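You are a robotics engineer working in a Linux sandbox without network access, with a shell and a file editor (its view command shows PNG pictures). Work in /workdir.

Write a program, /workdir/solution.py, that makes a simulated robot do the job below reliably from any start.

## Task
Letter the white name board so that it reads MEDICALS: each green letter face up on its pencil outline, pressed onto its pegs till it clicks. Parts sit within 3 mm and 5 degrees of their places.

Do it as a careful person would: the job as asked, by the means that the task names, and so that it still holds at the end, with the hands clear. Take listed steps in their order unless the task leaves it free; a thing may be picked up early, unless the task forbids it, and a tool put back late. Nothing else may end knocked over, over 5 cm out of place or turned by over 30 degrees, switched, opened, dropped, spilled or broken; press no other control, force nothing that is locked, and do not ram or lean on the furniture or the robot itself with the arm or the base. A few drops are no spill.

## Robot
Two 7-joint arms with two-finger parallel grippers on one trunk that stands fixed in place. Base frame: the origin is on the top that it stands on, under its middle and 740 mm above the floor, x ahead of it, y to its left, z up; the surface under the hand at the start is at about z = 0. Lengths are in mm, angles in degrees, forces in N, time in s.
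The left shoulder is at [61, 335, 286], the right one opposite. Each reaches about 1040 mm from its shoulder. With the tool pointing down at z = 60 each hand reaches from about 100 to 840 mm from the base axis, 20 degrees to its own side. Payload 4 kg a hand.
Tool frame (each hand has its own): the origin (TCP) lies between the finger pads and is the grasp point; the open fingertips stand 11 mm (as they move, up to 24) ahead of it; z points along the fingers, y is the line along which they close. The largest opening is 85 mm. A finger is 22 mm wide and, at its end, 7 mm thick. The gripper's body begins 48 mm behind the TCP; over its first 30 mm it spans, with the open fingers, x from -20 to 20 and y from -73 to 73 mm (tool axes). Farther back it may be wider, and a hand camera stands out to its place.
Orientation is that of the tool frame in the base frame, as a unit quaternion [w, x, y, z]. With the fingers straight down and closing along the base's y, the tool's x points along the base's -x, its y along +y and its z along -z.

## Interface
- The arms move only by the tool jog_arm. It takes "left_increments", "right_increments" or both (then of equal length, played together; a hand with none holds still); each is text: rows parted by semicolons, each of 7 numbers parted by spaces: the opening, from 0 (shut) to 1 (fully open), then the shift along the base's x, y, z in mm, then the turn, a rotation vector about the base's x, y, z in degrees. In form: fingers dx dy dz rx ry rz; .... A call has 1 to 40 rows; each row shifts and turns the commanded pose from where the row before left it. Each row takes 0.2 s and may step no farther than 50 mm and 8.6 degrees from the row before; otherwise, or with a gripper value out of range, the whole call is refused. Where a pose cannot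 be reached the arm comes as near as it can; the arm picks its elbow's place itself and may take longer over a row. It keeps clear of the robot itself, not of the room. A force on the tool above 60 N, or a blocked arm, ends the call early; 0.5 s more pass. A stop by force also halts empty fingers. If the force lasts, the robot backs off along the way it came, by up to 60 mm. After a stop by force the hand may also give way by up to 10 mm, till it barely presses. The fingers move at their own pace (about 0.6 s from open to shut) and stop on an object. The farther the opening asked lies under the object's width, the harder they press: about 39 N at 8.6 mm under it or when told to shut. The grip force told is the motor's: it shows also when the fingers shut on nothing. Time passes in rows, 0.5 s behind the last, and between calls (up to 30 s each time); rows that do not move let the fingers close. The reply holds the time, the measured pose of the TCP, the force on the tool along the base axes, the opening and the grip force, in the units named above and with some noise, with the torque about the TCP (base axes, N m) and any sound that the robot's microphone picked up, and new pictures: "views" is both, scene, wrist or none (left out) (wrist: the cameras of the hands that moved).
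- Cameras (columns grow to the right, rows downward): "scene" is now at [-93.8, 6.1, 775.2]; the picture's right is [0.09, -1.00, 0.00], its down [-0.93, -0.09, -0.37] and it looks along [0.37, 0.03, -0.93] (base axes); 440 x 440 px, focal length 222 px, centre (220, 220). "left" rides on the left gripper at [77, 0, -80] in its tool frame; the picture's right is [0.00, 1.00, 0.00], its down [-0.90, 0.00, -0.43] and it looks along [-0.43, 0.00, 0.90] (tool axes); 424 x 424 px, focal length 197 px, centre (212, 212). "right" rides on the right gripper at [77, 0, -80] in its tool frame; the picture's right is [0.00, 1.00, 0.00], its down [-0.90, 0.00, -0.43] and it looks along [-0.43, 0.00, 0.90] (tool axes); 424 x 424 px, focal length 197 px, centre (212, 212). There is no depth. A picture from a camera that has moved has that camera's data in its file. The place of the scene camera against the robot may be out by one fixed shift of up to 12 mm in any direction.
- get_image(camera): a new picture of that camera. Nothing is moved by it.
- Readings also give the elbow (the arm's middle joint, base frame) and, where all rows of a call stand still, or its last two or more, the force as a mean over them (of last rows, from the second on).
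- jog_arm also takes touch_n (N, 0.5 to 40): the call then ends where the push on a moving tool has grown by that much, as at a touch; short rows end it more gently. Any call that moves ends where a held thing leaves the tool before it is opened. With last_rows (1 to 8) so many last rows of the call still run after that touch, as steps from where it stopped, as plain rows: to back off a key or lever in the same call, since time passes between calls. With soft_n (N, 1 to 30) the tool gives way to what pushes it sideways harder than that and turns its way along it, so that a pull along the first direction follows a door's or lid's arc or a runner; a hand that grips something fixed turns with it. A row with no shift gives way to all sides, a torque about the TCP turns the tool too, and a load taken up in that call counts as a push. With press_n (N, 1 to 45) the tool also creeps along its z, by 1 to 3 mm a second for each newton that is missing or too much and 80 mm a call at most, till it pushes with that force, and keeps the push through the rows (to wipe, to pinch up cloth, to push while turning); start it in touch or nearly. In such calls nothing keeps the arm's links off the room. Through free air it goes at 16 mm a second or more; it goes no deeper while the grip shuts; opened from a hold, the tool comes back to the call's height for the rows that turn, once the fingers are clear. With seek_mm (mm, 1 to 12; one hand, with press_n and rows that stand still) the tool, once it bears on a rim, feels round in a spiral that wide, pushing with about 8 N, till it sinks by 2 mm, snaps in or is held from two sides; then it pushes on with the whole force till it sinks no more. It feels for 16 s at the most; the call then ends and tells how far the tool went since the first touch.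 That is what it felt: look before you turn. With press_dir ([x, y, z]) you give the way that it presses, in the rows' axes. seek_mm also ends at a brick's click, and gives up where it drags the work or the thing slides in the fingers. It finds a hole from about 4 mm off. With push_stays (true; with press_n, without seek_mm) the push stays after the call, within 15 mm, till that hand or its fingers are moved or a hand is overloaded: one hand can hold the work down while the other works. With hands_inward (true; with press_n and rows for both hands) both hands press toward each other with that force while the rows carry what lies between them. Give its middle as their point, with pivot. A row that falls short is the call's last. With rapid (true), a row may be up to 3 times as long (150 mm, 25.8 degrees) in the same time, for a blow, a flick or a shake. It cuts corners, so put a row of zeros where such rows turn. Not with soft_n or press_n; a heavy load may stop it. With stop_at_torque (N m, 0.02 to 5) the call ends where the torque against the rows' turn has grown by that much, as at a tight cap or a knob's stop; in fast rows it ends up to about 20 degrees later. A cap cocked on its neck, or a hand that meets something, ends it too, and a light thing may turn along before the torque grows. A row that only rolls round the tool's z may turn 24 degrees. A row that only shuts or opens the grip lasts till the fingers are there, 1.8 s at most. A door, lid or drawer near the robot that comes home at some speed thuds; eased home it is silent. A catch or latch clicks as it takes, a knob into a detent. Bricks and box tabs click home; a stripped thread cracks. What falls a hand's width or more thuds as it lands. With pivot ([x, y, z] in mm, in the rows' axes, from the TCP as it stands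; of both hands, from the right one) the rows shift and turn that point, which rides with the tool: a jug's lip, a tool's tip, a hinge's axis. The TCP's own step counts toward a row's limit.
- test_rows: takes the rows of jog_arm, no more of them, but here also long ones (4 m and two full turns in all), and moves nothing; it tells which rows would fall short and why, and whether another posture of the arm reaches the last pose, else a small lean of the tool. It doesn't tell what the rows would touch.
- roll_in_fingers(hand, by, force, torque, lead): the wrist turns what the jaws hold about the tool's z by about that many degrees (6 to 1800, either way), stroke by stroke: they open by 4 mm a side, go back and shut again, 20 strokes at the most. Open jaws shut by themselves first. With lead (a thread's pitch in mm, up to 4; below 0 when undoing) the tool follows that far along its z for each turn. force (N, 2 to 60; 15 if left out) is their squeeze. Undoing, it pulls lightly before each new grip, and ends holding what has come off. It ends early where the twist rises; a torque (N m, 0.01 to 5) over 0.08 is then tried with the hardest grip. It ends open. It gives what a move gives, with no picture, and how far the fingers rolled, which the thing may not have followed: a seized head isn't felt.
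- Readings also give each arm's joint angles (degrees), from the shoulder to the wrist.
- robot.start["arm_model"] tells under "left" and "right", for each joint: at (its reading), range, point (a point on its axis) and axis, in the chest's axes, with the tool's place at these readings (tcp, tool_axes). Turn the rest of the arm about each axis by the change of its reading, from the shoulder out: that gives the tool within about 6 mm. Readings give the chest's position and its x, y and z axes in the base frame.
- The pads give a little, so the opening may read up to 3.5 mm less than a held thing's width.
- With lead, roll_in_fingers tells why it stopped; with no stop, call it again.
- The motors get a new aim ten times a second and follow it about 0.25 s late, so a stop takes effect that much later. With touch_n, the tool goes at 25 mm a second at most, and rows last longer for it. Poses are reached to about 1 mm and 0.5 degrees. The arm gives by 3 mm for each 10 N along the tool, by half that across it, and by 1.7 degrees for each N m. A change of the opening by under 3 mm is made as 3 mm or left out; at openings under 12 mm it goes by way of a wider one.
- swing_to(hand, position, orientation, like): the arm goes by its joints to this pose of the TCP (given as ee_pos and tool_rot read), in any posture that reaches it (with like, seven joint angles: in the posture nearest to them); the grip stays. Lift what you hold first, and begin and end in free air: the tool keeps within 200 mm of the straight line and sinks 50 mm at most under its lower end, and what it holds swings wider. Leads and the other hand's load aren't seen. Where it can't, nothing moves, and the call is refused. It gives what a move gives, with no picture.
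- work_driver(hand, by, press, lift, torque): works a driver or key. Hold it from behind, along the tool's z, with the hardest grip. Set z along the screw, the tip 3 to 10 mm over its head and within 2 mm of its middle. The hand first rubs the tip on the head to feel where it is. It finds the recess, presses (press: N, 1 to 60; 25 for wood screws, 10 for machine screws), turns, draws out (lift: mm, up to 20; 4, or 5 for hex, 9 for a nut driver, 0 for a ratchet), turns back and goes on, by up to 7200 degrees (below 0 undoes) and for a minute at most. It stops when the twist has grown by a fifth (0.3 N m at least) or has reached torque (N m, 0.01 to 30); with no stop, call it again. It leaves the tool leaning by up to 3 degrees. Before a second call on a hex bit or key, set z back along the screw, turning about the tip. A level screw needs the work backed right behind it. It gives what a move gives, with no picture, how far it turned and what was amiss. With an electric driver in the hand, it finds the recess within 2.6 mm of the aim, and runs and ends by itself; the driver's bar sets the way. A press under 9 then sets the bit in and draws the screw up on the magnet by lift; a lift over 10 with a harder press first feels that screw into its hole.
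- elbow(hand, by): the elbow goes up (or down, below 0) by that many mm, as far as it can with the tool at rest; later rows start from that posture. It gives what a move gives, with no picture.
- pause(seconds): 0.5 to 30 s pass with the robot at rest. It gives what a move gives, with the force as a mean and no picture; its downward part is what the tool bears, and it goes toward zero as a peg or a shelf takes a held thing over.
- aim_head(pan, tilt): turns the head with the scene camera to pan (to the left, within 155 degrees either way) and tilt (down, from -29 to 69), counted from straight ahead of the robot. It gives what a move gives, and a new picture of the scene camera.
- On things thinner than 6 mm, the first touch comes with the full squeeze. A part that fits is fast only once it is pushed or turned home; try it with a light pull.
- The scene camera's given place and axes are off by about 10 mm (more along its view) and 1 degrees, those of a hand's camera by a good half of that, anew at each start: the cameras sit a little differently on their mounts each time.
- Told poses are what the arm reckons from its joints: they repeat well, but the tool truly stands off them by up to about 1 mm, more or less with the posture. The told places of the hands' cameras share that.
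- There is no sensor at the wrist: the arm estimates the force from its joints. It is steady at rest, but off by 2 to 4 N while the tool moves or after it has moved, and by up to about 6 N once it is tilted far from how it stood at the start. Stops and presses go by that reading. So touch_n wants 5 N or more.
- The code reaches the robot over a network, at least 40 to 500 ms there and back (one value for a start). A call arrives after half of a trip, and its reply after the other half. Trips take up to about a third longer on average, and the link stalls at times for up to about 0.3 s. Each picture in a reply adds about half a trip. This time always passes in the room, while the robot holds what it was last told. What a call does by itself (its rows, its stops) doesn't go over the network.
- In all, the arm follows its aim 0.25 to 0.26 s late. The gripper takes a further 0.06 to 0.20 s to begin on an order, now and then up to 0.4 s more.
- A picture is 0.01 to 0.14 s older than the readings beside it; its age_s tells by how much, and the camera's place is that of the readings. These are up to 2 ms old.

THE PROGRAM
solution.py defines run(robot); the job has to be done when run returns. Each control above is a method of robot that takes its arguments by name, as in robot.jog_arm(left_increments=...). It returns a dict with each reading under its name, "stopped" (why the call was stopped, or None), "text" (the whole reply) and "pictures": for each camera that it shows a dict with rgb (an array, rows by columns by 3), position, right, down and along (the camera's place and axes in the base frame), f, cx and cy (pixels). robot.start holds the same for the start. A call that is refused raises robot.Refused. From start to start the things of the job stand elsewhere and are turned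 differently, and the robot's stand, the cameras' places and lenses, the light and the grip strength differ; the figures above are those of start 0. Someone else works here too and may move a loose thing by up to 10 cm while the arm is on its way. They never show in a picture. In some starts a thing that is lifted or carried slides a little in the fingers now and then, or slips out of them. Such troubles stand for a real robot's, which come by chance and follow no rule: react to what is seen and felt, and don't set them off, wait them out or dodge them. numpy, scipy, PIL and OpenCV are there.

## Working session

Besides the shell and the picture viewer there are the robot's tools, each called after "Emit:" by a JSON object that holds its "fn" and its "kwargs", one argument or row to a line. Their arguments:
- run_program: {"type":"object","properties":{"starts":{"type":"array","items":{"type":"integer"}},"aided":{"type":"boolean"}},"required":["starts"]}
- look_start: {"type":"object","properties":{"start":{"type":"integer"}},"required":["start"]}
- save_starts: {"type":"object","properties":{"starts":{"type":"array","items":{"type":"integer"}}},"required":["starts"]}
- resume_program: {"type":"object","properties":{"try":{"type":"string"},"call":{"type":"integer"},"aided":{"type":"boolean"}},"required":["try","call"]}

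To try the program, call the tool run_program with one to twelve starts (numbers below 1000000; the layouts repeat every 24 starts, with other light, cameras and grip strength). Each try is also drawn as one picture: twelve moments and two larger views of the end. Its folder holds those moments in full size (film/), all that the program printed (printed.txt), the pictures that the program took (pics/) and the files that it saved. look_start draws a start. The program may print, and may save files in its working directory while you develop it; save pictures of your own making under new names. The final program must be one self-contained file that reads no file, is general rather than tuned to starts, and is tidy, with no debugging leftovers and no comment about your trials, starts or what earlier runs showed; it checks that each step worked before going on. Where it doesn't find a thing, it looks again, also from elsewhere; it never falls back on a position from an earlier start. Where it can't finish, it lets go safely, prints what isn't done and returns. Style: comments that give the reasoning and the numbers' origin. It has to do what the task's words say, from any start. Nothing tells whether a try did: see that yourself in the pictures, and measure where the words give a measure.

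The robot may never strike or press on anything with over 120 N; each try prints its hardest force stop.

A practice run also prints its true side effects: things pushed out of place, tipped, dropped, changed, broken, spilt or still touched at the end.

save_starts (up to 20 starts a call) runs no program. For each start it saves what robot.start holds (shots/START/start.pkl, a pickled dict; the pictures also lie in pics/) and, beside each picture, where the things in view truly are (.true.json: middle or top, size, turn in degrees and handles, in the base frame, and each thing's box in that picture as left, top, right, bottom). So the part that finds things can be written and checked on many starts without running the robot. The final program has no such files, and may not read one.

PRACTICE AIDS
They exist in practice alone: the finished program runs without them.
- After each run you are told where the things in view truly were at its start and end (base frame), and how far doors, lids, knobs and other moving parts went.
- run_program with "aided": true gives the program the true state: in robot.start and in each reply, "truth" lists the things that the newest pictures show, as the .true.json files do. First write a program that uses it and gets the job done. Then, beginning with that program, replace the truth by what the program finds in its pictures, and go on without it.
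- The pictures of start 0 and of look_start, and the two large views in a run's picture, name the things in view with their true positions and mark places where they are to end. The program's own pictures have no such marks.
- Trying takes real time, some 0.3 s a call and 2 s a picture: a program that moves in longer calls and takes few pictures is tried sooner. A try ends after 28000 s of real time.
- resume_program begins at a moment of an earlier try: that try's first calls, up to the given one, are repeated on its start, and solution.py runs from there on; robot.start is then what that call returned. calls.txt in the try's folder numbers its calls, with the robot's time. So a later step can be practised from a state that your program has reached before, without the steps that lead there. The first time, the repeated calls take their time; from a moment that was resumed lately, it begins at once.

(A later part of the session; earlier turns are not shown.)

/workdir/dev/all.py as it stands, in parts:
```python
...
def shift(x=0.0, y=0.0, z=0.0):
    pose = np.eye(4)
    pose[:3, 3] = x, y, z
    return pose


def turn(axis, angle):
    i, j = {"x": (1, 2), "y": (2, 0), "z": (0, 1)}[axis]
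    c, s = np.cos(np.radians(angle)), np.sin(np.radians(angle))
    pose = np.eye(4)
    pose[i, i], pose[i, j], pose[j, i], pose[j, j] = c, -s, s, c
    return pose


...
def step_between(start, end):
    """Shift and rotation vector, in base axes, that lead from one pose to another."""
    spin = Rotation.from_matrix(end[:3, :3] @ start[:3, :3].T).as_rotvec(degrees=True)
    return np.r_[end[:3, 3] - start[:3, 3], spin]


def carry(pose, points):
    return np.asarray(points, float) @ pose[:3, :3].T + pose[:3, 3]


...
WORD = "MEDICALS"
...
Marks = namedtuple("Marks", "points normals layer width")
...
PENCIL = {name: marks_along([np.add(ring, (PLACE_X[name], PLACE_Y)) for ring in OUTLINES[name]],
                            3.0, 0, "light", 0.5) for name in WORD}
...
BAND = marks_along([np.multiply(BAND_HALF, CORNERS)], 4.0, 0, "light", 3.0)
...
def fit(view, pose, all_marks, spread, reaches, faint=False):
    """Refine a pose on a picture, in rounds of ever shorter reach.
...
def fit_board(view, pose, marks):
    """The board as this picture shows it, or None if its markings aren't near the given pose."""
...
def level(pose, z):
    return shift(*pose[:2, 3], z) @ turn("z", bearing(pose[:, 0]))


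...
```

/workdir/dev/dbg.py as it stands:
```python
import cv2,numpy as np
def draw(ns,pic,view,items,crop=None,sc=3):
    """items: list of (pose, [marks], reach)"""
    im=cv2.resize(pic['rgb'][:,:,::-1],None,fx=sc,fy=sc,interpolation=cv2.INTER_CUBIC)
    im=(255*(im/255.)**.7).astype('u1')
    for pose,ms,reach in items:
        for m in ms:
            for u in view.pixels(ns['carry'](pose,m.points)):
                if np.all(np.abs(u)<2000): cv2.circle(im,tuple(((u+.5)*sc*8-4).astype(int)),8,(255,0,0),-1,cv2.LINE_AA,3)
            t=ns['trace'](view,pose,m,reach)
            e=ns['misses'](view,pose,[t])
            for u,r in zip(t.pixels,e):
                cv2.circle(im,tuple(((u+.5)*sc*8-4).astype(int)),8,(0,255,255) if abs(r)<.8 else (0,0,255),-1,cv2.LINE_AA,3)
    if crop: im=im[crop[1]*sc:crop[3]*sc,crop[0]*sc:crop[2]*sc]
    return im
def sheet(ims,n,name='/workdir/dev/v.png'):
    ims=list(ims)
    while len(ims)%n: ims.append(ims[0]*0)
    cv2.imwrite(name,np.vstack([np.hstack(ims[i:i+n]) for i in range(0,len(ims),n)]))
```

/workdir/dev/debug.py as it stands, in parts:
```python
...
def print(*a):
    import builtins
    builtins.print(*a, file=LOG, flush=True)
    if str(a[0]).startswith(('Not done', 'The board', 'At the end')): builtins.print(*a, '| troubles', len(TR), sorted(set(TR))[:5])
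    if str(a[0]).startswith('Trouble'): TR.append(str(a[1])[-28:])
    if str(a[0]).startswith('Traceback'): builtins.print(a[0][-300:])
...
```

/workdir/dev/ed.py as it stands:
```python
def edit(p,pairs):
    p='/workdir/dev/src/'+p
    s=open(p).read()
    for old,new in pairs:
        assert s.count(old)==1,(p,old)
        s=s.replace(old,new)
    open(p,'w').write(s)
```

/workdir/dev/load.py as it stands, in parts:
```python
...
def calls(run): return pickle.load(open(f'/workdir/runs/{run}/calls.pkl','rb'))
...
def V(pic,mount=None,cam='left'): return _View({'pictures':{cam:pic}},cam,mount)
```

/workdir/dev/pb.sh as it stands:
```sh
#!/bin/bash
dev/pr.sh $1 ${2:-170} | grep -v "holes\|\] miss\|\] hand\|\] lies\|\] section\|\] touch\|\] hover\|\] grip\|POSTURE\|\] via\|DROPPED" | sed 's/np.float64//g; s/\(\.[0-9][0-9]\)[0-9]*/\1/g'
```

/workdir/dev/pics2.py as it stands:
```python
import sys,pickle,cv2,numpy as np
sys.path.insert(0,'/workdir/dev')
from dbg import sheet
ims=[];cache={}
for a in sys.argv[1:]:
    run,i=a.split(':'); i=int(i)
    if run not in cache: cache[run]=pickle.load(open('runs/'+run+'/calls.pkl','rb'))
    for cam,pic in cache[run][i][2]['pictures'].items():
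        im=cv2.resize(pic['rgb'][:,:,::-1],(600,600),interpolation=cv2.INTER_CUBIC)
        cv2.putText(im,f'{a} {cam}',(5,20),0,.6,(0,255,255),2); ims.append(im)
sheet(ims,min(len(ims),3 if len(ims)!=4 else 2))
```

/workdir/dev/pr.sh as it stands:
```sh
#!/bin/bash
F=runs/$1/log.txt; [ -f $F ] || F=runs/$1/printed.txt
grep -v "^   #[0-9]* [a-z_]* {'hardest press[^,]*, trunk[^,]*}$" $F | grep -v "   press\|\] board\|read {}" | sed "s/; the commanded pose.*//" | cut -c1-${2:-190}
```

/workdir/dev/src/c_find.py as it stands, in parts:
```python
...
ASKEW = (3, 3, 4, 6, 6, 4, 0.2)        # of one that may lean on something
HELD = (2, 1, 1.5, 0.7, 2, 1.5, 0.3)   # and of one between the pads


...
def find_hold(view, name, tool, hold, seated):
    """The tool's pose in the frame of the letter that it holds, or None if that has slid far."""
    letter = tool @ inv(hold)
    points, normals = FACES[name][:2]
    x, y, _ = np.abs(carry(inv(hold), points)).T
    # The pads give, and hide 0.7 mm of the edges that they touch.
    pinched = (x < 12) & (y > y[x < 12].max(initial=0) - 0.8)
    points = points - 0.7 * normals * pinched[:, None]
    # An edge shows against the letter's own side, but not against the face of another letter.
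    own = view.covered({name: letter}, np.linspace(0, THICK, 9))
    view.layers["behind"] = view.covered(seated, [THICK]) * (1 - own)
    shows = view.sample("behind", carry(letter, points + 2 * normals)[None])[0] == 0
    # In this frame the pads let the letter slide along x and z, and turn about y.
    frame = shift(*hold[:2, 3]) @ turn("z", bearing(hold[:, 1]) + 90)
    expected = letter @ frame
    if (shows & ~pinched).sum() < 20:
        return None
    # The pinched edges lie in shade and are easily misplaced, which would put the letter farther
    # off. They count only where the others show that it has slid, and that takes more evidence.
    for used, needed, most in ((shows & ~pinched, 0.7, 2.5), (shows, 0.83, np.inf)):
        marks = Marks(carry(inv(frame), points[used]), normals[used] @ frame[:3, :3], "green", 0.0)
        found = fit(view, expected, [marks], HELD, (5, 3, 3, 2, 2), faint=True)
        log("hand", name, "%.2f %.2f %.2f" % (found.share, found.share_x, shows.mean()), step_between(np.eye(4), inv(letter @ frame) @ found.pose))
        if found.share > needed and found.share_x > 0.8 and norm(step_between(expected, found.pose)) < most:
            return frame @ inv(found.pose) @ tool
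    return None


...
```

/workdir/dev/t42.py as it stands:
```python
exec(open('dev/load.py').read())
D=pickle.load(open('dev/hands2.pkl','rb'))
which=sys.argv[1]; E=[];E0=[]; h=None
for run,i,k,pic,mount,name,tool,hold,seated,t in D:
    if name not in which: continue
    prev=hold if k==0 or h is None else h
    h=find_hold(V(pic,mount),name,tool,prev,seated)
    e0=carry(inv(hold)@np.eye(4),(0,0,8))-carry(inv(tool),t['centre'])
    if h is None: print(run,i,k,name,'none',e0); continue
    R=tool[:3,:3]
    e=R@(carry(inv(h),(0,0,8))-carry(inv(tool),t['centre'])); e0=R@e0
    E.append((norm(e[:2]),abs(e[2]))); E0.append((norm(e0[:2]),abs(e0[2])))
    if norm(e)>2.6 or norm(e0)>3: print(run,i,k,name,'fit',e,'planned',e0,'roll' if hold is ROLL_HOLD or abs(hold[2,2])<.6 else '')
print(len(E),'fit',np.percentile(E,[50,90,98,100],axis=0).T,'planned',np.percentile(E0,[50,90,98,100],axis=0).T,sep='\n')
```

View /workdir/dev/v.png

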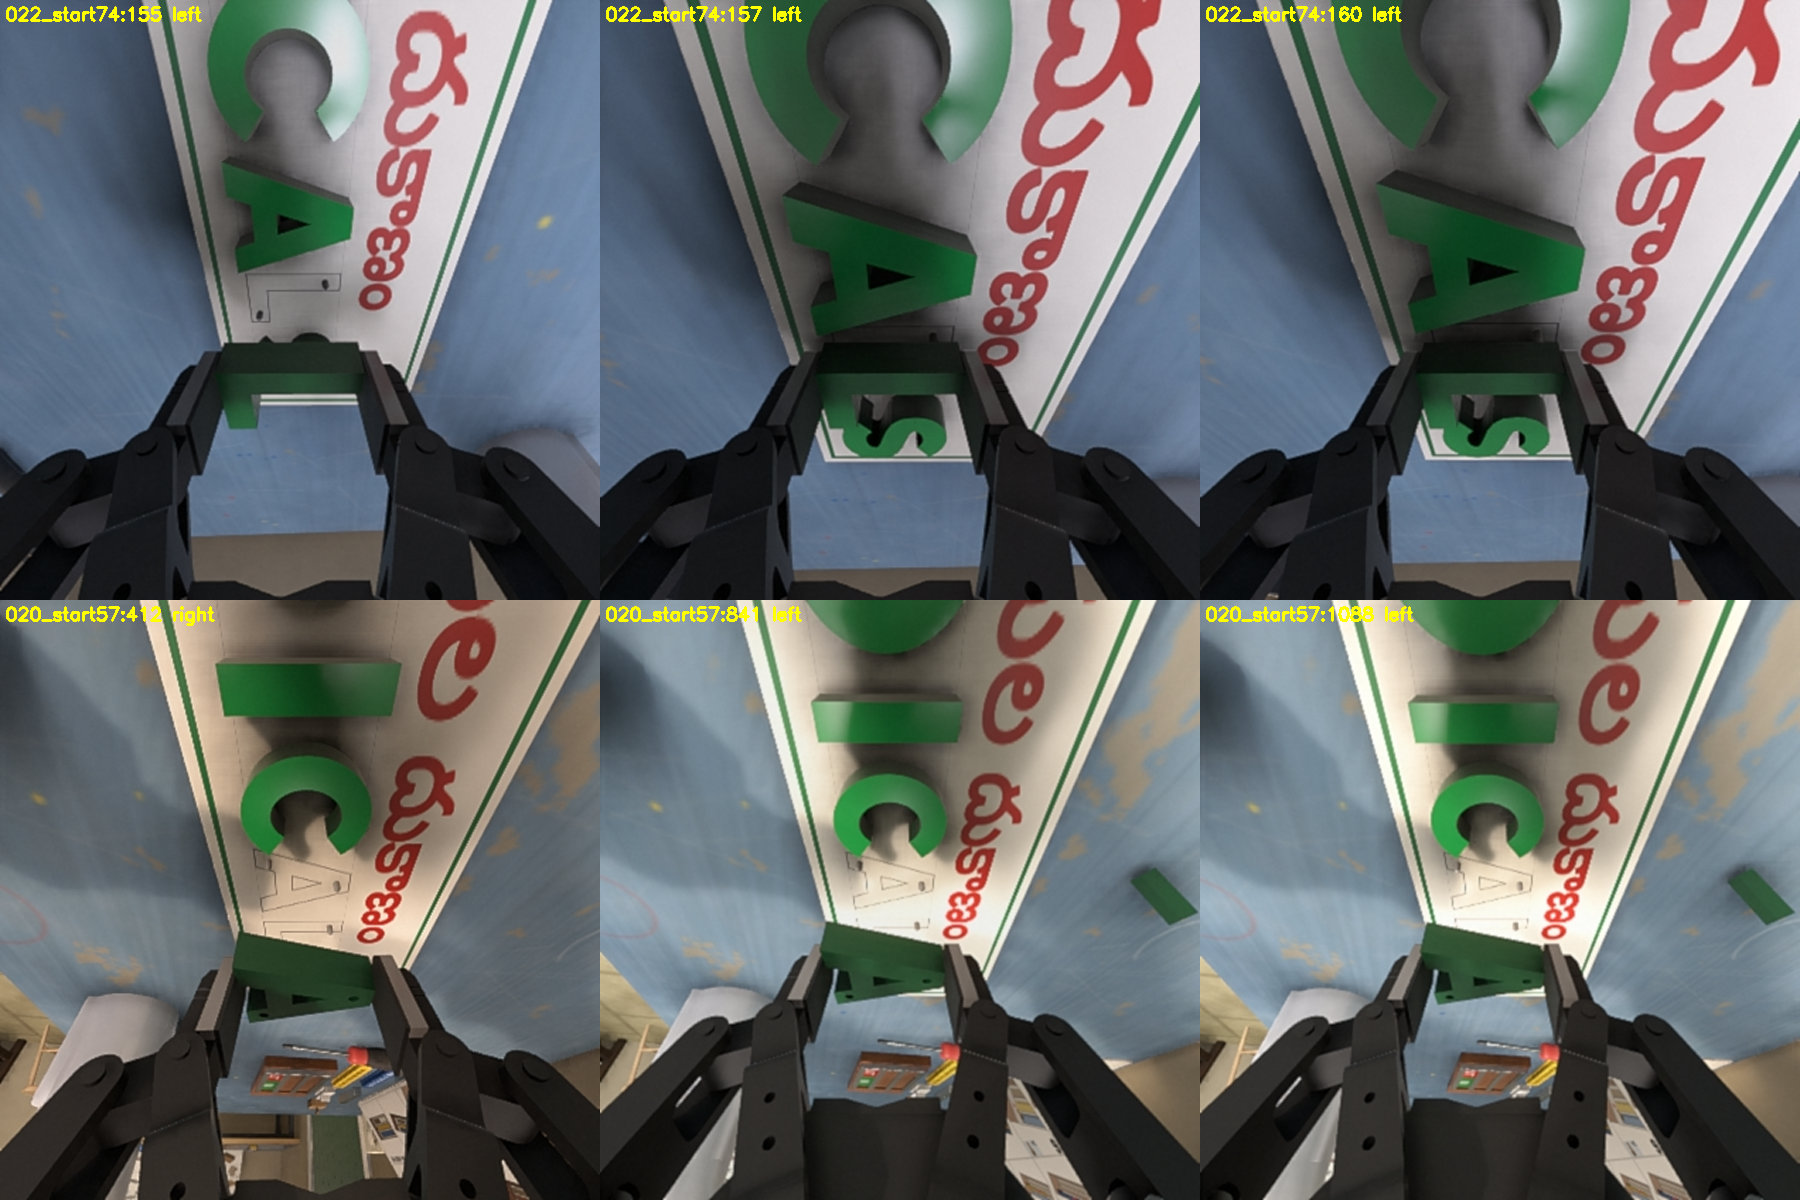

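```bash
cd /workdir; cat > /tmp/e.py <<'E'
exec(open('/workdir/dev/ed.py').read())
edit('c_find.py',[('''    if (shows & ~pinched).sum() < 20:
        return None
    # The pinched edges lie in shade and are easily misplaced, which would put the letter farther
    # off. They count only where the others show that it has slid, and that takes more evidence.
    for used, needed, most in ((shows & ~pinched, 0.7, 2.5), (shows, 0.83, np.inf)):
        marks = Marks(carry(inv(frame), points[used]), normals[used] @ frame[:3, :3], "green", 0.0)
        found = fit(view, expected, [marks], HELD, (5, 3, 3, 2, 2), faint=True)
''','''    free = shows & ~pinched
    if free.sum() < 20:
        return None
    # A picture tells the depth poorly, so the letter is taken not to have moved if that fits, or
    # else by little. The pinched edges lie in shade and mislead; they count only for a real slide.
    for used, spread, reaches, needed, most in ((free, STILL, (2, 2), 0.85, 1),
                                                (free, HELD, (5, 3, 3, 2, 2), 0.7, 2.5),
                                                (shows, HELD, (5, 3, 3, 2, 2), 0.83, np.inf)):
        marks = Marks(carry(inv(frame), points[used]), normals[used] @ frame[:3, :3], "green", 0.0)
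        found = fit(view, expected, [marks], spread, reaches, faint=True)
'''),
('''HELD = (2, 1, 1.5, 0.7, 2, 1.5, 0.3)   # and of one between the pads
''','''HELD = (2, 1, 1.5, 0.7, 2, 1.5, 0.3)   # of one that may have slid between the pads
STILL = (0.01,) * 6 + (0.3,)           # and of one that hasn't
''')])
E
python3 /tmp/e.py; python3 dev/t42.py I | tail -9;  python3 dev/t42.py MEDCALS | grep -v "start42\|start67"| tail -32
```

```text
013_start42 207 0 I fit [-0.47 -3.58  0.39] planned [-0.46 -3.3   0.05] 
013_start42 210 1 I fit [-0.83 -3.58  0.49] planned [-0.82 -3.29  0.15] 
93
fit
[[0.81 1.53 2.55 3.67]
 [0.33 1.11 1.8  1.84]]
planned
[[0.76 1.43 2.59 3.39]
 [0.25 1.12 1.8  1.85]]
013_start30 21 0 S fit [-0.45  1.37  0.38] planned [ 0.32 -3.58  4.65] 
013_start30 24 1 S fit [-0.02  1.63  0.09] planned [ 0.69 -2.71  4.98] 
013_start34 165 0 L fit [ 1.58 -0.28  1.11] planned [1.09 0.4  3.5 ] 
013_start34 168 1 L fit [ 1.08 -0.17  1.25] planned [0.9  0.6  3.32] 
018_start49 121 0 E fit [0.66 0.81 0.09] planned [0.07 1.   3.05] 
018_start71 53 2 L fit [2.69 0.73 1.08] planned [0.8  0.05 0.34] 
018_start71 151 0 E fit [ 2.29  1.3  -0.3 ] planned [ 0.83 -0.77 -0.45] 
018_start71 153 1 E fit [ 2.14  1.8  -0.37] planned [ 0.96 -0.25  0.05] 
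020_start57 412 0 A none [ 0.3  -0.48 -0.23]
020_start57 454 0 A none [ 0.03 -0.53 -0.53]
020_start57 841 0 A none [-0.49  0.87  0.23]
020_start57 850 2 A none [-0.93  0.13  0.07]
020_start57 1088 0 A none [ 0.38  0.21 -1.01]
022_start73 41 0 M fit [0.05 0.4  0.12] planned [-0.24 -0.49  5.58] 
022_start73 43 1 M fit [ 0.27  1.15 -0.31] planned [0.95 0.22 4.61] 
022_start74 113 0 D fit [0.13 0.57 0.81] planned [0.17 4.07 1.15] 
022_start74 115 1 D fit [0.45 0.57 0.57] planned [0.45 4.06 0.98] 
491
fit
[[0.86 1.73 2.58 4.05]
 [0.31 0.81 1.19 1.74]]
planned
[[0.71 1.52 2.66 4.08]
 [0.27 0.87 2.05 5.58]]
```

```bash
cd /workdir; dev/pb.sh 022_start51 150 | sed -n '/Trouble/,$p' | head -90; grep -c "face touch" runs/01[38]*/log.txt runs/02*/log.txt | grep -v ":0"
```

```text
Trouble: the left hand lost its letter
[47 t121] read {'I': ([355.8, -38.2, 6.2], 90)}
[47 t121] PLAN I left 20.02 Grip(x=0, y=0, heading=0, width=54, pressing=inf) False tilt 60
[53 t132] read {'I': ([356.7, -38.3, 6.2], 90)}
[53 t132] PLAN I left 20.72 Grip(x=0, y=0, heading=0, width=54, pressing=inf) False tilt 60
[59 t144] read {'I': ([356.4, -38.0, 6.2], 90)}
[59 t144] PLAN S left 0.93 Grip(x=0, y=0, heading=0, width=54, pressing=0) True tilt 0
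[62 t149] read {'S': ([439.2, 280.6, 0.0], 0)}
   DROP at [346.6, -104.7, 95.7]
Trouble: the left hand lost its letter
[70 t170] read {'E': ([465.2, -207.8, 0.0], 0), 'S': ([351.2, -115.5, 18.0], 0)}
[70 t170] PLAN S left 1.96 Grip(x=0, y=0, heading=180, width=54, pressing=0) True tilt 0
[73 t174] read {'S': ([351.2, -115.5, 18.0], 0)}
   DROP at [293.7, -125.0, 98.5]
Trouble: the left hand lost its letter
[81 t193] read {'E': ([465.4, -208.1, 0.0], 0), 'S': ([299.3, -157.7, 18.0], 0)}
[83 t199] read {'E': ([465.6, -207.9, 0.0], 0), 'S': ([299.4, -157.2, 18.0], 0)}
[85 t207] read {'S': ([299.3, -157.4, 18.0], 0)}
[90 t224] BOARD [-4.13  6.07 12.25 -0.31 -0.58  0.11]
[92 t229] BOARD [-3.51 -6.78 12.26  0.14 -0.36 -0.03]
[94 t237] BOARD [11.05  6.63 11.85 -0.44  0.09  0.04]
[94 t237] calibrated right [ 8.48 -2.41 12.6   0.08 -0.51  0.02] [274.48 -15.88  18.     0.     0.   -84.36] 0.27
[94 t237] read {'S': ([298.6, -156.7, 18.0], 0)}
[94 t237] PLAN S right 1.3 Grip(x=0, y=0, heading=0, width=54, pressing=0) True tilt 0
[97 t249] read {'S': ([299.7, -156.5, 18.0], 0)}
   DROP at [276.1, -192.6, 100.8]
Trouble: the right hand lost its letter
[110 t286] face touch S [ 0.15 -0.35  1.83  0.1   0.09 -0.24] 3.0
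   #114 jog_arm {'heard': 'snap'}
   #115 jog_arm {'stopped': 'stopped in row 3 (right hand): the held thing left the tool
[118 t298] PLAN I right 20.0 Grip(x=0, y=0, heading=0, width=54, pressing=inf) False tilt 60
[126 t318] read {'I': ([354.3, -36.9, 6.2], 90)}
[126 t318] PLAN I right 20.7 Grip(x=0, y=0, heading=0, width=54, pressing=inf) False tilt 60
[134 t336] read {'I': ([355.1, -35.9, 6.2], 90)}
[134 t336] PLAN I right 21.4 Grip(x=0, y=0, heading=0, width=54, pressing=inf) False tilt 60
[142 t354] read {'I': ([355.2, -36.3, 6.2], 90)}
[142 t354] PLAN M left 1.74 Grip(x=0, y=0, heading=90, width=52, pressing=0) True tilt 0
[146 t366] read {'M': ([415.2, 201.1, 0.0], 0)}
   #159 jog_arm {'heard': 'snap'}
[163 t400] PLAN E right 0.82 Grip(x=-2, y=0, heading=180, width=54, pressing=0) True tilt 0
[167 t410] read {'E': ([464.9, -206.9, 0.0], 0)}
   #181 jog_arm {'heard': 'snap'}
[185 t443] PLAN I left 22.02 Grip(x=0, y=0, heading=0, width=54, pressing=inf) False tilt 60
[192 t457] read {'I': ([356.3, -38.1, 6.2], 90)}
[192 t457] PLAN I left 22.12 Grip(x=0, y=0, heading=0, width=54, pressing=inf) False tilt 60
[198 t469] read {'I': ([356.3, -37.9, 6.2], 90)}
[198 t469] PLAN I right 22.7 Grip(x=0, y=0, heading=0, width=54, pressing=inf) False tilt 60
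[207 t488] read {'I': ([355.2, -35.5, 6.2], 90)}
[207 t488] PLAN I right 22.8 Grip(x=0, y=0, heading=0, width=54, pressing=inf) False tilt 60
[215 t506] read {'I': ([355.3, -36.0, 6.2], 90)}
[215 t506] PLAN I left 23.42 Grip(x=0, y=0, heading=0, width=54, pressing=inf) False tilt 60
[222 t522] read {'I': ([356.2, -38.0, 6.2], 90)}
[222 t522] PLAN I left 23.52 Grip(x=0, y=0, heading=0, width=54, pressing=inf) False tilt 60
[228 t534] read {'I': ([356.4, -38.0, 6.2], 90)}
[231 t540] PLAN I right 23.5 Grip(x=0, y=0, heading=0, width=54, pressing=inf) False tilt 60
[239 t558] read {'I': ([355.3, -35.8, 6.2], 90)}
[241 t563] read {'C': ([435.4, -326.8, 0.0], 0), 'I': ([567.9, -191.2, 6.2], 90)}
[241 t563] PLAN C right 0.0 Grip(x=2.5, y=0, heading=180, width=54, pressing=0) True tilt 0
[244 t570] read {'C': ([435.0, -326.2, 0.0], 0)}
   DROP at [372.3, -161.4, 95.8]
Trouble: the right hand lost its letter
[254 t596] read {'C': ([396.6, -88.6, 16.0], 180), 'I': ([354.5, -36.5, 6.2], 90)}
[254 t596] PLAN C right 0.0 Grip(x=(-1.64), y=(0.94), heading=60, width=(48.76), 
[260 t607] read {'C': ([397.2, -88.8, 16.0], 180)}
[260 t607] PLAN C right 0.0 Grip(x=(-1.26), y=(1.26), heading=45, width=(50.70)
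[266 t617] read {'C': ([397.1, -88.8, 16.0], 180)}
[266 t617] PLAN C right 0.7 Grip(x=(-1.64), y=(0.94), heading=60, width=(48.76), 
[272 t627] read {'I': ([565.8, -188.1, 6.2], 90), 'C': ([397.0, -88.8, 16.0], 180)}
[274 t633] read {'C': ([396.5, -88.5, 16.0], 180), 'I': ([354.7, -35.7, 6.2], 90)}
[278 t646] read {'C': ([397.4, -88.5, 16.0], 180)}
[278 t646] PLAN C right 0.7 Grip(x=(-1.26), y=(1.26), heading=45, width=(50.70)
[284 t660] read {'C': ([397.0, -89.0, 16.0], 180)}
[284 t660] PLAN C left 0.98 Grip(x=(-1.64), y=(0.94), heading=60, width=(48.76), 
[288 t669] read {'C': ([397.5, -89.6, 16.0], 180)}
[291 t677] spot [504.29 -11.22  42.88] -17.45
   DROP at [506.7, -113.8, 110.1]
Trouble: the left hand lost its letter
[296 t689] read {'I': ([567.5, -190.7, 6.2], 90)}
[298 t697] read {'I': ([354.2, -35.9, 6.2], 90)}
[300 t704] read {'I': ([567.7, -191.9, 6.2], 90)}
[302 t711] footprint [ 578.51 -189.27    0.  ] 25.46 12.38 39.25
[304 t719] read {'I': ([356.2, -38.3, 6.2], 90)}
[310 t733] read {'L': ([261.2, 309.6, 0.0], 0)}
[310 t733] PLAN L left 2.7 Grip(x=-9, y=0, heading=0, width=54, pressing=0) True tilt -20
[313 t736] read {'L': ([261.4, 309.5, 0.0], 0)}
   #323 jog_arm {'stopped': 'stopped in row 2 (left hand): it sank and bears again, or is held from two sides
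[323 t762] seek L [ 1.01  2.19  0.74 -0.2   0.04  0.08] 1.8 t: 761.9
   #328 jog_arm {'heard': 'snap'}
[335 t782] read {'I': ([567.6, -190.5, 6.2], 90)}
[339 t792] read {'I': ([355.3, -35.9, 6.2], 90)}
runs/022_start37/log.txt:1
runs/022_start51/log.txt:1
```

```bash
cd /workdir; dev/pb.sh 022_start31 150 | head -120
```

```text
[5 t18] leads [[211.0, -668.0], [316.0, -345.0], [437.0, -270.0], [604.0, -249.0], [373.0, -185.0], [371.0, -93.0], [456.0, -79.0], [347.0, -6.0], [39
[7 t24] BOARD [ 9.63  9.67  2.01 -0.34  0.25 -1.1 ]
[9 t29] BOARD [ 6.51  4.33  2.34 -0.39 -0.08 -0.  ]
[11 t36] calibrated right [-15.08 -11.19  -4.06   0.36   2.83  -5.64] [220.86 -31.82  18.     0.     0.   -84.8 ] 6.09
Trouble: the views of the board disagree
[13 t40] BOARD [-3.55 -5.15  2.12 -0.3   0.28 -0.52]
[15 t45] BOARD [ 6.66  4.46  2.33 -0.39 -0.08 -0.  ]
[17 t51] BOARD [-22.96  -8.37 -18.5   -1.23  -1.01   0.81]
[17 t51] calibrated right [-3.61 -4.31 -1.06  0.42  0.12  0.08] [215.06 -38.37  18.    -0.    -0.   -91.12] 7.05
Trouble: the views of the board disagree
[20 t60] BOARD [16.89 14.21 -3.57  0.09  0.07 -0.6 ]
[22 t65] BOARD [-2.42 -2.94 -3.95  0.12  0.11 -0.01]
[24 t73] BOARD [ 5.51  0.43 -3.69  0.14  0.09 -0.  ]
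[24 t73] calibrated left [ 2.26 -1.34 -5.15  0.11 -0.19  0.51] [215.46 -39.48  18.    -0.    -0.   -91.47] 0.27
[24 t73] read {'E': ([376.1, -176.6, 0.0], 0), 'A': ([378.2, -86.2, 0.0], 0), 'D': ([462.4, -72.2, 0.0], 0), 'S': ([352.0, 2.0, 0.0], 0)}
[24 t73] read {'S': ([352.3, 2.1, 0.0], 0)}
[26 t81] read {'M': ([403.1, 121.3, 0.0], 0), 'L': ([346.4, 269.4, 0.0], 0)}
[26 t81] PLAN D left 0.12 Grip(x=-7, y=0, heading=0, width=54, pressing=0) True tilt 0
[29 t87] read {'D': ([462.9, -71.5, 0.0], 0)}
   #42 jog_arm {'heard': 'snap'}
[46 t120] PLAN A left 0.45 Grip(x=-9, y=0, heading=0, width=54, pressing=0) True tilt 0
[49 t126] read {'E': ([376.0, -175.9, 0.0], 0), 'A': ([378.1, -85.5, 0.0], 0)}
   #63 jog_arm {'heard': 'snap'}
[67 t161] PLAN L left 1.03 Grip(x=-9, y=0, heading=0, width=54, pressing=0) True tilt 0
   #80 jog_arm {'stopped': 'stopped in row 2 (left hand): it sank and bears again, or is held from two sides
[80 t196] seek L [-0.62  1.84  1.55 -0.24 -0.05  0.03] 0.9 t: 196.0
   #85 jog_arm {'heard': 'snap'}
[89 t210] PLAN S left 1.16 Grip(x=0, y=0, heading=180, width=54, pressing=0) True tilt 0
[92 t215] read {'S': ([352.2, 2.4, 0.0], 0)}
   #107 jog_arm {'heard': 'snap'}
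[111 t251] PLAN M left 1.62 Grip(x=0, y=0, heading=90, width=52, pressing=0) True tilt -10
[114 t260] read {'M': ([403.5, 122.1, 0.0], 0)}
   DROP at [220.5, 142.2, 97.1]
Trouble: the left hand lost its letter
[122 t284] read {'M': ([205.0, 132.7, 25.1], 9)}
[125 t292] BOARD [-0.03 -5.99  2.09 -0.3   0.21  0.39]
[127 t297] BOARD [ 6.4   4.45  2.27 -0.41 -0.1  -0.01]
[129 t304] BOARD [-11.85   0.81   4.2    0.22   0.5    0.01]
[129 t304] calibrated right [-2.24 -4.22 -0.67  0.41 -0.14  0.32] [215.28 -38.2   18.    -0.    -0.   -91.43] 0.33
[129 t304] read {'M': ([205.5, 133.7, 26.1], 8)}
[129 t304] read {'M': ([204.4, 134.1, 24.2], 10)}
[129 t304] PLAN M right 0.93 Grip(x=0, y=0, heading=90, width=52, pressing=0) True tilt 0
[132 t312] read {'M': ([204.2, 133.2, 24.4], 11)}
   #147 jog_arm {'heard': 'snap'}
[151 t347] PLAN E right 0.14 Grip(x=-2, y=0, heading=180, width=54, pressing=0) True tilt 0
[154 t355] read {'E': ([376.8, -175.1, 0.0], 0)}
   #168 jog_arm {'heard': 'snap'}
[175 t396] read {'C': ([438.6, -256.9, 0.0], 0)}
[179 t409] read {'I': ([320.7, -325.2, 6.2], 90), 'C': ([439.0, -257.0, 0.0], 0)}
[179 t409] PLAN C right 0.19 Grip(x=2.5, y=0, heading=180, width=54, pressing=0) True tilt 0
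[182 t414] read {'C': ([439.0, -257.2, 0.0], 0)}
Trouble: the fingers didn't close on the C
[185 t424] PLAN I right 3.0 Grip(x=0, y=0, heading=0, width=54, pressing=inf) False tilt 60
[189 t430] read {'I': ([321.0, -325.1, 6.2], 90)}
[192 t439] spot [ 525. -300.    0.] 40.0
   DROP at [344.6, -375.2, 89.5]
Trouble: the right hand lost its letter
[198 t452] read {'I': ([360.2, -428.0, 6.2], 90)}
[198 t452] PLAN I right 0.01 Grip(x=0, y=0, heading=0, width=54, pressing=inf) False tilt 60
[201 t458] read {'I': ([358.5, -427.9, 6.2], 90)}
[204 t466] spot [ 550. -350.    0.] -40.00
   DROP at [447.0, -192.0, 139.4]
Trouble: the right hand lost its letter
[209 t480] read {'C': ([515.6, -223.7, 0.0], 0)}
[209 t480] PLAN C right 0.19 Grip(x=2.5, y=0, heading=180, width=54, pressing=0) True tilt 0
[212 t486] read {'C': ([515.7, -224.2, 0.0], 0)}
   DROP at [284.8, -71.9, 95.6]
Trouble: the right hand lost its letter
[220 t507] read {'I': ([465.3, -146.8, 16.0], 180), 'C': ([354.9, -26.8, 16.0], 180)}
[220 t507] PLAN I right 0.0 Grip(x=0, y=0, heading=180, width=54, pressing=0) False tilt 38
[223 t513] read {'I': ([464.7, -147.2, 16.0], 180)}
[226 t522] spot [ 533.62 -192.77   42.5 ] -140.0
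   DROP at [496.0, -333.1, 20.7]
Trouble: the right hand lost its letter
[228 t531] spot [ 635.58 -353.85   42.5 ] -200.0
   DROP at [519.1, -280.0, 109.1]
Trouble: the right hand lost its letter
[235 t551] read {'I': ([563.5, -316.3, 16.0], 180)}
[235 t551] PLAN C right 0.0 Grip(x=-2.5, y=0, heading=180, width=54, pressing=0) False tilt 38
[238 t557] read {'C': ([354.5, -27.6, 16.0], 180)}
[241 t566] spot [481.29  60.89  40.38] -120.00
[247 t585] down [ 0.4   0.3   1.4   0.08 -0.15 -0.11]
[253 t602] read {'C': ([459.4, 28.6, 0.0], 0)}
[253 t602] PLAN C left 0.79 Grip(x=2.5, y=0, heading=0, width=54, pressing=0) True tilt 0
[257 t614] read {'C': ([459.6, 27.6, 0.0], 0)}
   #271 jog_arm {'heard': 'snap'}
[275 t650] PLAN I right 1.58 Grip(x=0, y=0, heading=180, width=54, pressing=0) False tilt 38
[279 t661] read {'I': ([565.4, -316.2, 16.0], 180)}
[282 t671] spot [ 560.58 -321.15   42.5 ] -160.0
[288 t688] down [ 0.5   0.    0.3  -0.27  0.54 -0.  ]
[294 t704] read {'I': ([625.6, -290.6, 6.2], 90)}
[294 t704] PLAN I right 2.74 Grip(x=0, y=0, heading=0, width=54, pressing=inf) False tilt 60
[301 t721] read {'I': ([624.4, -288.1, 6.2], 90)}
[301 t721] PLAN I right 1.21 Grip(x=0, y=0, heading=0, width=54, pressing=inf) False tilt 60
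[310 t743] read {'I': ([624.1, -289.3, 6.2], 90)}
[310 t743] PLAN I right 1.94 Grip(x=0, y=0, heading=0, width=54, pressing=inf) False tilt 60
[318 t764] read {'I': ([624.0, -288.0, 6.2], 90)}
[318 t764] PLAN I right 2.61 Grip(x=0, y=0, heading=0, width=54, pressing=inf) False tilt 60
[327 t787] read {'I': ([624.1, -289.3, 6.2], 90)}
[327 t787] PLAN I right 3.32 Grip(x=0, y=0, heading=0, width=54, pressing=inf) False tilt 60
[335 t808] read {'I': ([624.2, -288.2, 6.2], 90)}
[335 t808] PLAN I right 4.01 Grip(x=0, y=0, heading=0, width=54, pressing=inf) False tilt 60
[343 t827] read {'I': ([624.3, -288.3, 6.2], 90)}
[343 t827] PLAN I right 4.71 Grip(x=0, y=0, heading=0, width=54, pressing=inf) False tilt 60
[352 t849] read {'I': ([623.9, -289.3, 6.2], 90)}
[352 t849] PLAN I right 5.45 Grip(x=0, y=0, heading=0, width=54, pressing=inf) False tilt 60
[361 t874] read {'I': ([624.0, -289.0, 6.2], 90)}
[361 t874] PLAN I right 6.12 Grip(x=0, y=0, heading=0, width=54, pressing=inf) False tilt 60
[369 t895] read {'I': ([624.0, -288.3, 6.2], 90)}
[369 t895] PLAN I right 6.81 Grip(x=0, y=0, heading=0, width=54, pressing=inf) False tilt 60
[377 t914] read {'I': ([624.3, -288.1, 6.2], 90)}
[377 t914] PLAN I right 6.91 Grip(x=0, y=0, heading=0, width=54, pressing=inf) False tilt 80
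[385 t936] read {'I': ([624.0, -289.2, 6.2], 90)}
[385 t936] PLAN I right 7.6 Grip(x=0, y=0, heading=0, width=54, pressing=inf) False tilt 80
[393 t956] read {'I': ([624.2, -289.5, 6.2], 90)}
[393 t956] PLAN I right 7.55 Grip(x=0, y=0, heading=0, width=54, pressing=inf) False tilt 60
[401 t977] read {'I': ([624.1, -288.0, 6.2], 90)}
[401 t977] PLAN I right 8.21 Grip(x=0, y=0, heading=0, width=54, pressing=inf) False tilt 60
[410 t999] read {'I': ([624.0, -288.9, 6.2], 90)}
[410 t999] PLAN I right 8.31 Grip(x=0, y=0, heading=0, width=54, pressing=inf) False tilt 80
```

```bash
cd /workdir; sed -n 1,24p runs/022_start31/log.txt | cut -c1-160; dev/pr.sh 022_start31 | sed -n '/^\[226/,/^\[235/p'; python3 dev/pics2.py 022_start31:7 022_start31:9 022_start31:11 022_start31:13 022_start31:15 022_start31:17
```

```text
   POSTURE [-17.1  -1.2 -16.   78.9  -0.7  90.3   1. ] [ 0.   -1.6   0.   79.46  0.   90.14 -0.  ]
[5 t18] leads [[211.0, -668.0], [316.0, -345.0], [437.0, -270.0], [604.0, -249.0], [373.0, -185.0], [371.0, -93.0], [456.0, -79.0], [347.0, -6.0], [397.0, 113.0
[7 t24] BOARD [ 9.63  9.67  2.01 -0.34  0.25 -1.1 ]
[9 t29] BOARD [ 6.51  4.33  2.34 -0.39 -0.08 -0.  ]
[11 t36] board [-3.08  0.69 -1.7  -1.37 -0.42  0.51]
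[11 t36] calibrated right [-15.08 -11.19  -4.06   0.36   2.83  -5.64] [220.86 -31.82  18.     0.     0.   -84.8 ] 6.090466223008322
Trouble: the views of the board disagree
[13 t40] BOARD [-3.55 -5.15  2.12 -0.3   0.28 -0.52]
[15 t45] BOARD [ 6.66  4.46  2.33 -0.39 -0.08 -0.  ]
[17 t51] BOARD [-22.96  -8.37 -18.5   -1.23  -1.01   0.81]
[17 t51] calibrated right [-3.61 -4.31 -1.06  0.42  0.12  0.08] [215.06 -38.37  18.    -0.    -0.   -91.12] 7.058387671755127
Trouble: the views of the board disagree
[20 t60] BOARD [16.89 14.21 -3.57  0.09  0.07 -0.6 ]
[22 t65] BOARD [-2.42 -2.94 -3.95  0.12  0.11 -0.01]
[24 t73] BOARD [ 5.51  0.43 -3.69  0.14  0.09 -0.  ]
[24 t73] calibrated left [ 2.26 -1.34 -5.15  0.11 -0.19  0.51] [215.46 -39.48  18.    -0.    -0.   -91.47] 0.2743517942478266
[24 t73] holes E 0.01
[24 t73] holes A -0.0
[24 t73] holes D -0.0
[24 t73] holes M 0.0
[24 t73] read {'E': ([376.1, -176.6, 0.0], 0), 'A': ([378.2, -86.2, 0.0], 0), 'D': ([462.4, -72.2, 0.0], 0), 'S': ([352.0, 2.0, 0.0], 0)}
[24 t73] section 2.68
[24 t73] holes I -0.01
[24 t73] read {'S': ([352.3, 2.1, 0.0], 0)}
[226 t522] spot [ 533.62 -192.77   42.5 ] -140.0
[226 t522] via right inf 69.25 0.3 [  0. -24.   0.  20.   0.   4.   0.]
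   DROP at [496.0, -333.1, 20.7]
   #227 swing_to {'stopped': 'DROPPED: the held thing left the tool'}
   POSTURE [  0.6  40.6   1.2 110.7  -0.7  26.7 -13.3] [ -5.35  37.48  -0.15 130.08  15.68  -7.72  -3.6 ]
Trouble: the right hand lost its letter
[228 t531] spot [ 635.58 -353.85   42.5 ] -200.0
[230 t535] via right 52.35 0.21 0.3 [  0. -24.   0.  20.   0.   4.   0.]
   DROP at [519.1, -280.0, 109.1]
   #231 swing_to {'stopped': 'DROPPED: the held thing left the tool'}
   POSTURE [ 12.3  26.4   3.  134.7 -17.6 -15.6 -13.8] [  8.09  25.83   0.   139.38 -18.69 -26.55 -12.34]
Trouble: the right hand lost its letter
[235 t551] section 0.97
```

View /workdir/dev/v.png

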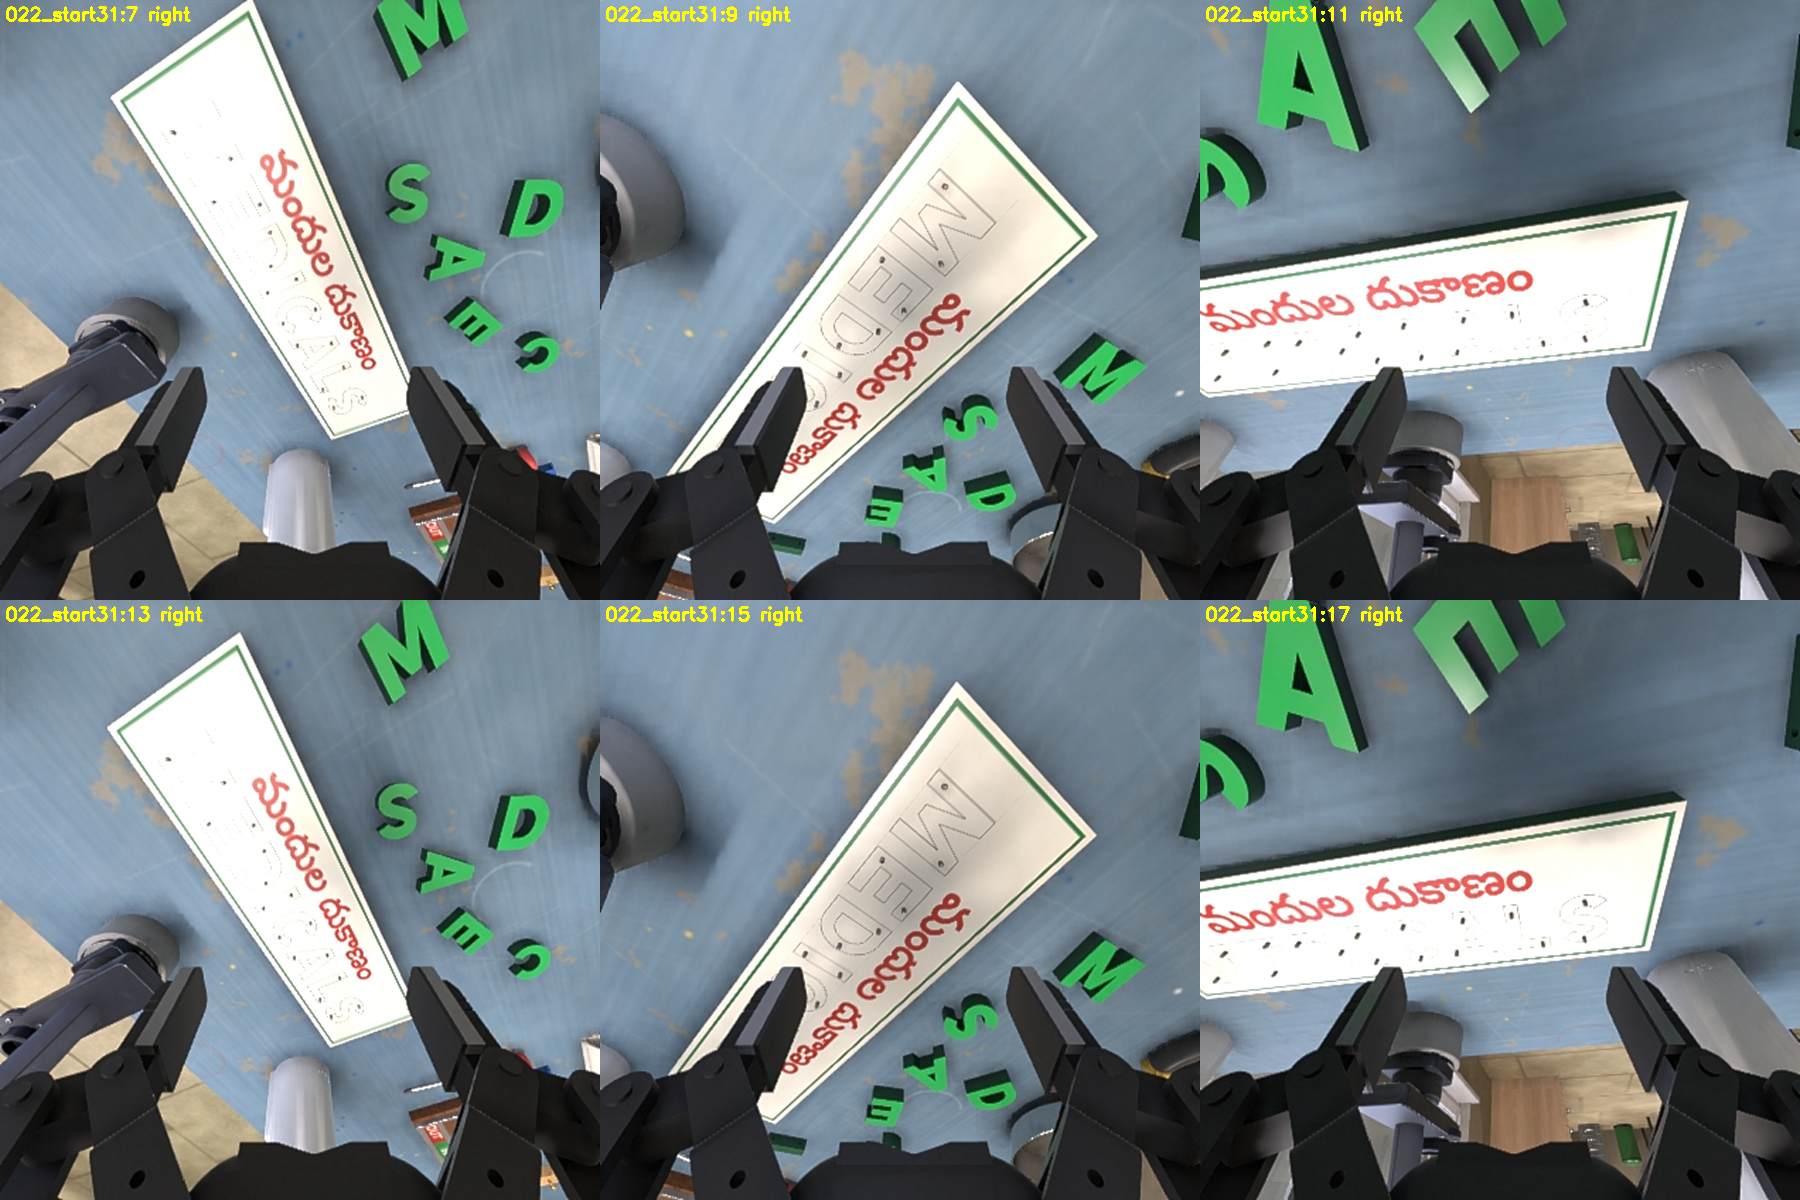

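```bash
cd /workdir; cat > /tmp/q.py <<'E'
exec(open('dev/load.py').read())
C=calls('022_start31')
marks=[BAND]+[PENCIL[n] for n in WORD]
f0=fit
def fit(view,pose,m,spread,reaches,faint=False):
    r=f0(view,pose,m,spread,reaches,faint); print('  ',len(m),step_between(np.eye(4),pose),step_between(np.eye(4),r.pose),'%.2f %.2f %.1f'%r[1:]); return r
b=shift(216,-39,18)@turn('z',-91.3); ims=[]
for i in (7,9,11):
    p=C[i][2]['pictures']['right']; v=V(p)
    print(i); pose=fit_board(v,b,marks); b=level(pose,18)
    if i==11:
        ims.append(draw(globals(),p,v,[(pose,marks,2)],sc=2))
        good=f0(v,shift(212,-36,22)@turn('z',-91.3),marks,(3,3,2,.4,.4,1,.1),(5,3,2)); print(good[1:],step_between(np.eye(4),good.pose))
        ims.append(draw(globals(),p,v,[(good.pose,marks,2)],sc=2))
sheet(ims,2)
E
python3 /tmp/q.py
```

```text
7
   9 [216.  -39.   18.   -0.   -0.  -91.3] [214.62 -45.33  19.98  -0.43  -0.09 -91.1 ] 0.55 0.87 113.9
   1 [216.  -39.   18.   -0.   -0.  -91.3] [214.62 -45.33  19.99  -0.45  -0.09 -91.1 ] 0.94 0.97 57.0
   9 [215.03 -24.34  19.86  -0.45  -0.09 -91.1 ] [214.94 -25.66  19.3   -0.52   0.09 -91.11] 0.31 0.18 14.6
   9 [214.89 -31.34  19.91  -0.45  -0.09 -91.1 ] [214.83 -33.11  19.71  -0.42  -0.06 -91.1 ] 0.34 0.24 20.3
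   9 [214.76 -38.34  19.95  -0.45  -0.09 -91.1 ] [214.71 -44.56  20.24  -0.49  -0.11 -91.09] 0.41 0.22 20.5
   9 [214.62 -45.33  19.99  -0.45  -0.09 -91.1 ] [214.63 -45.33  20.01  -0.47  -0.07 -91.1 ] 0.57 0.92 125.6
   9 [214.49 -52.33  20.03  -0.45  -0.09 -91.1 ] [214.47 -51.02  20.05  -0.25  -0.08 -91.13] 0.35 0.12 10.2
   9 [214.36 -59.33  20.08  -0.45  -0.09 -91.1 ] [214.37 -58.03  19.97  -0.48  -0.01 -91.11] 0.33 0.27 27.3
   9 [214.22 -66.33  20.12  -0.45  -0.09 -91.1 ] [214.21 -63.77  19.71  -0.41  -0.01 -91.11] 0.31 0.17 14.6
9
   9 [214.63 -45.33  18.    -0.    -0.   -91.1 ] [210.12 -40.76  20.33  -0.23  -0.4  -91.17] 0.21 0.58 129.3
   1 [214.63 -45.33  18.    -0.    -0.   -91.1 ] [221.17 -41.07  20.25  -0.19  -0.37 -91.09] 0.89 0.89 34.0
   9 [221.57 -20.07  20.12  -0.19  -0.37 -91.09] [221.53 -20.74  20.46  -0.38  -0.17 -91.09] 0.33 0.07 14.3
   9 [221.43 -27.07  20.16  -0.19  -0.37 -91.09] [221.76 -29.4   19.04  -0.15  -0.39 -91.08] 0.42 0.31 78.7
   9 [221.3  -34.07  20.21  -0.19  -0.37 -91.09] [221.72 -29.42  19.1   -0.12  -0.42 -91.08] 0.43 0.30 77.1
   9 [221.17 -41.07  20.25  -0.19  -0.37 -91.09] [221.14 -41.    20.34  -0.25  -0.37 -91.1 ] 0.69 0.79 222.7
   9 [221.03 -48.06  20.29  -0.19  -0.37 -91.09] [220.96 -52.5   20.88  -0.69   0.09 -91.09] 0.41 0.29 70.6
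   9 [220.9  -55.06  20.34  -0.19  -0.37 -91.09] [221.56 -53.15  20.37  -1.64   1.06 -91.09] 0.41 0.39 93.6
   9 [220.77 -62.06  20.38  -0.19  -0.37 -91.09] [220.85 -60.77  20.09  -0.08  -0.46 -91.09] 0.33 0.09 19.1
11
   9 [221.14 -41.    18.    -0.    -0.   -91.1 ] [218.06 -40.31  16.29  -0.73  -1.42 -90.58] 0.10 0.84 50.2
   1 [221.14 -41.    18.    -0.    -0.   -91.1 ] [192.06 -57.4   -9.8   -0.13   0.18 -90.98] 0.47 0.67 32.0
   9 [192.42 -36.4   -9.79  -0.13   0.18 -90.98] [191.93 -37.68 -10.65   0.09   0.44 -91.14] 0.15 0.24 16.4
   9 [192.3  -43.4   -9.79  -0.13   0.18 -90.98] [192.94 -42.01  -8.97   0.22   0.13 -91.09] 0.15 0.22 14.4
   9 [192.18 -50.4   -9.8   -0.13   0.18 -90.98] [191.49 -48.64 -11.08  -0.02   0.36 -91.08] 0.15 0.23 14.8
   9 [192.06 -57.4   -9.8   -0.13   0.18 -90.98] [192.83 -56.25  -8.51  -0.25  -0.03 -90.88] 0.19 0.66 42.5
   9 [191.94 -64.4   -9.8   -0.13   0.18 -90.98] [193.11 -67.    -7.91   0.23   0.11 -91.09] 0.14 0.14 10.0
   9 [191.82 -71.4   -9.81  -0.13   0.18 -90.98] [192.9  -70.42  -7.97  -0.51  -0.44 -90.64] 0.15 0.18 13.7
   9 [191.7  -78.4   -9.81  -0.13   0.18 -90.98] [191.73 -78.99  -9.7   -0.11   0.33 -91.05] 0.15 0.17 12.2
(np.float64(0.32138442521631644), np.float64(0.9250133507302021), np.float64(50.07832065291566)) [209.43 -40.47  22.07  -0.15   0.54 -91.1 ]
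```

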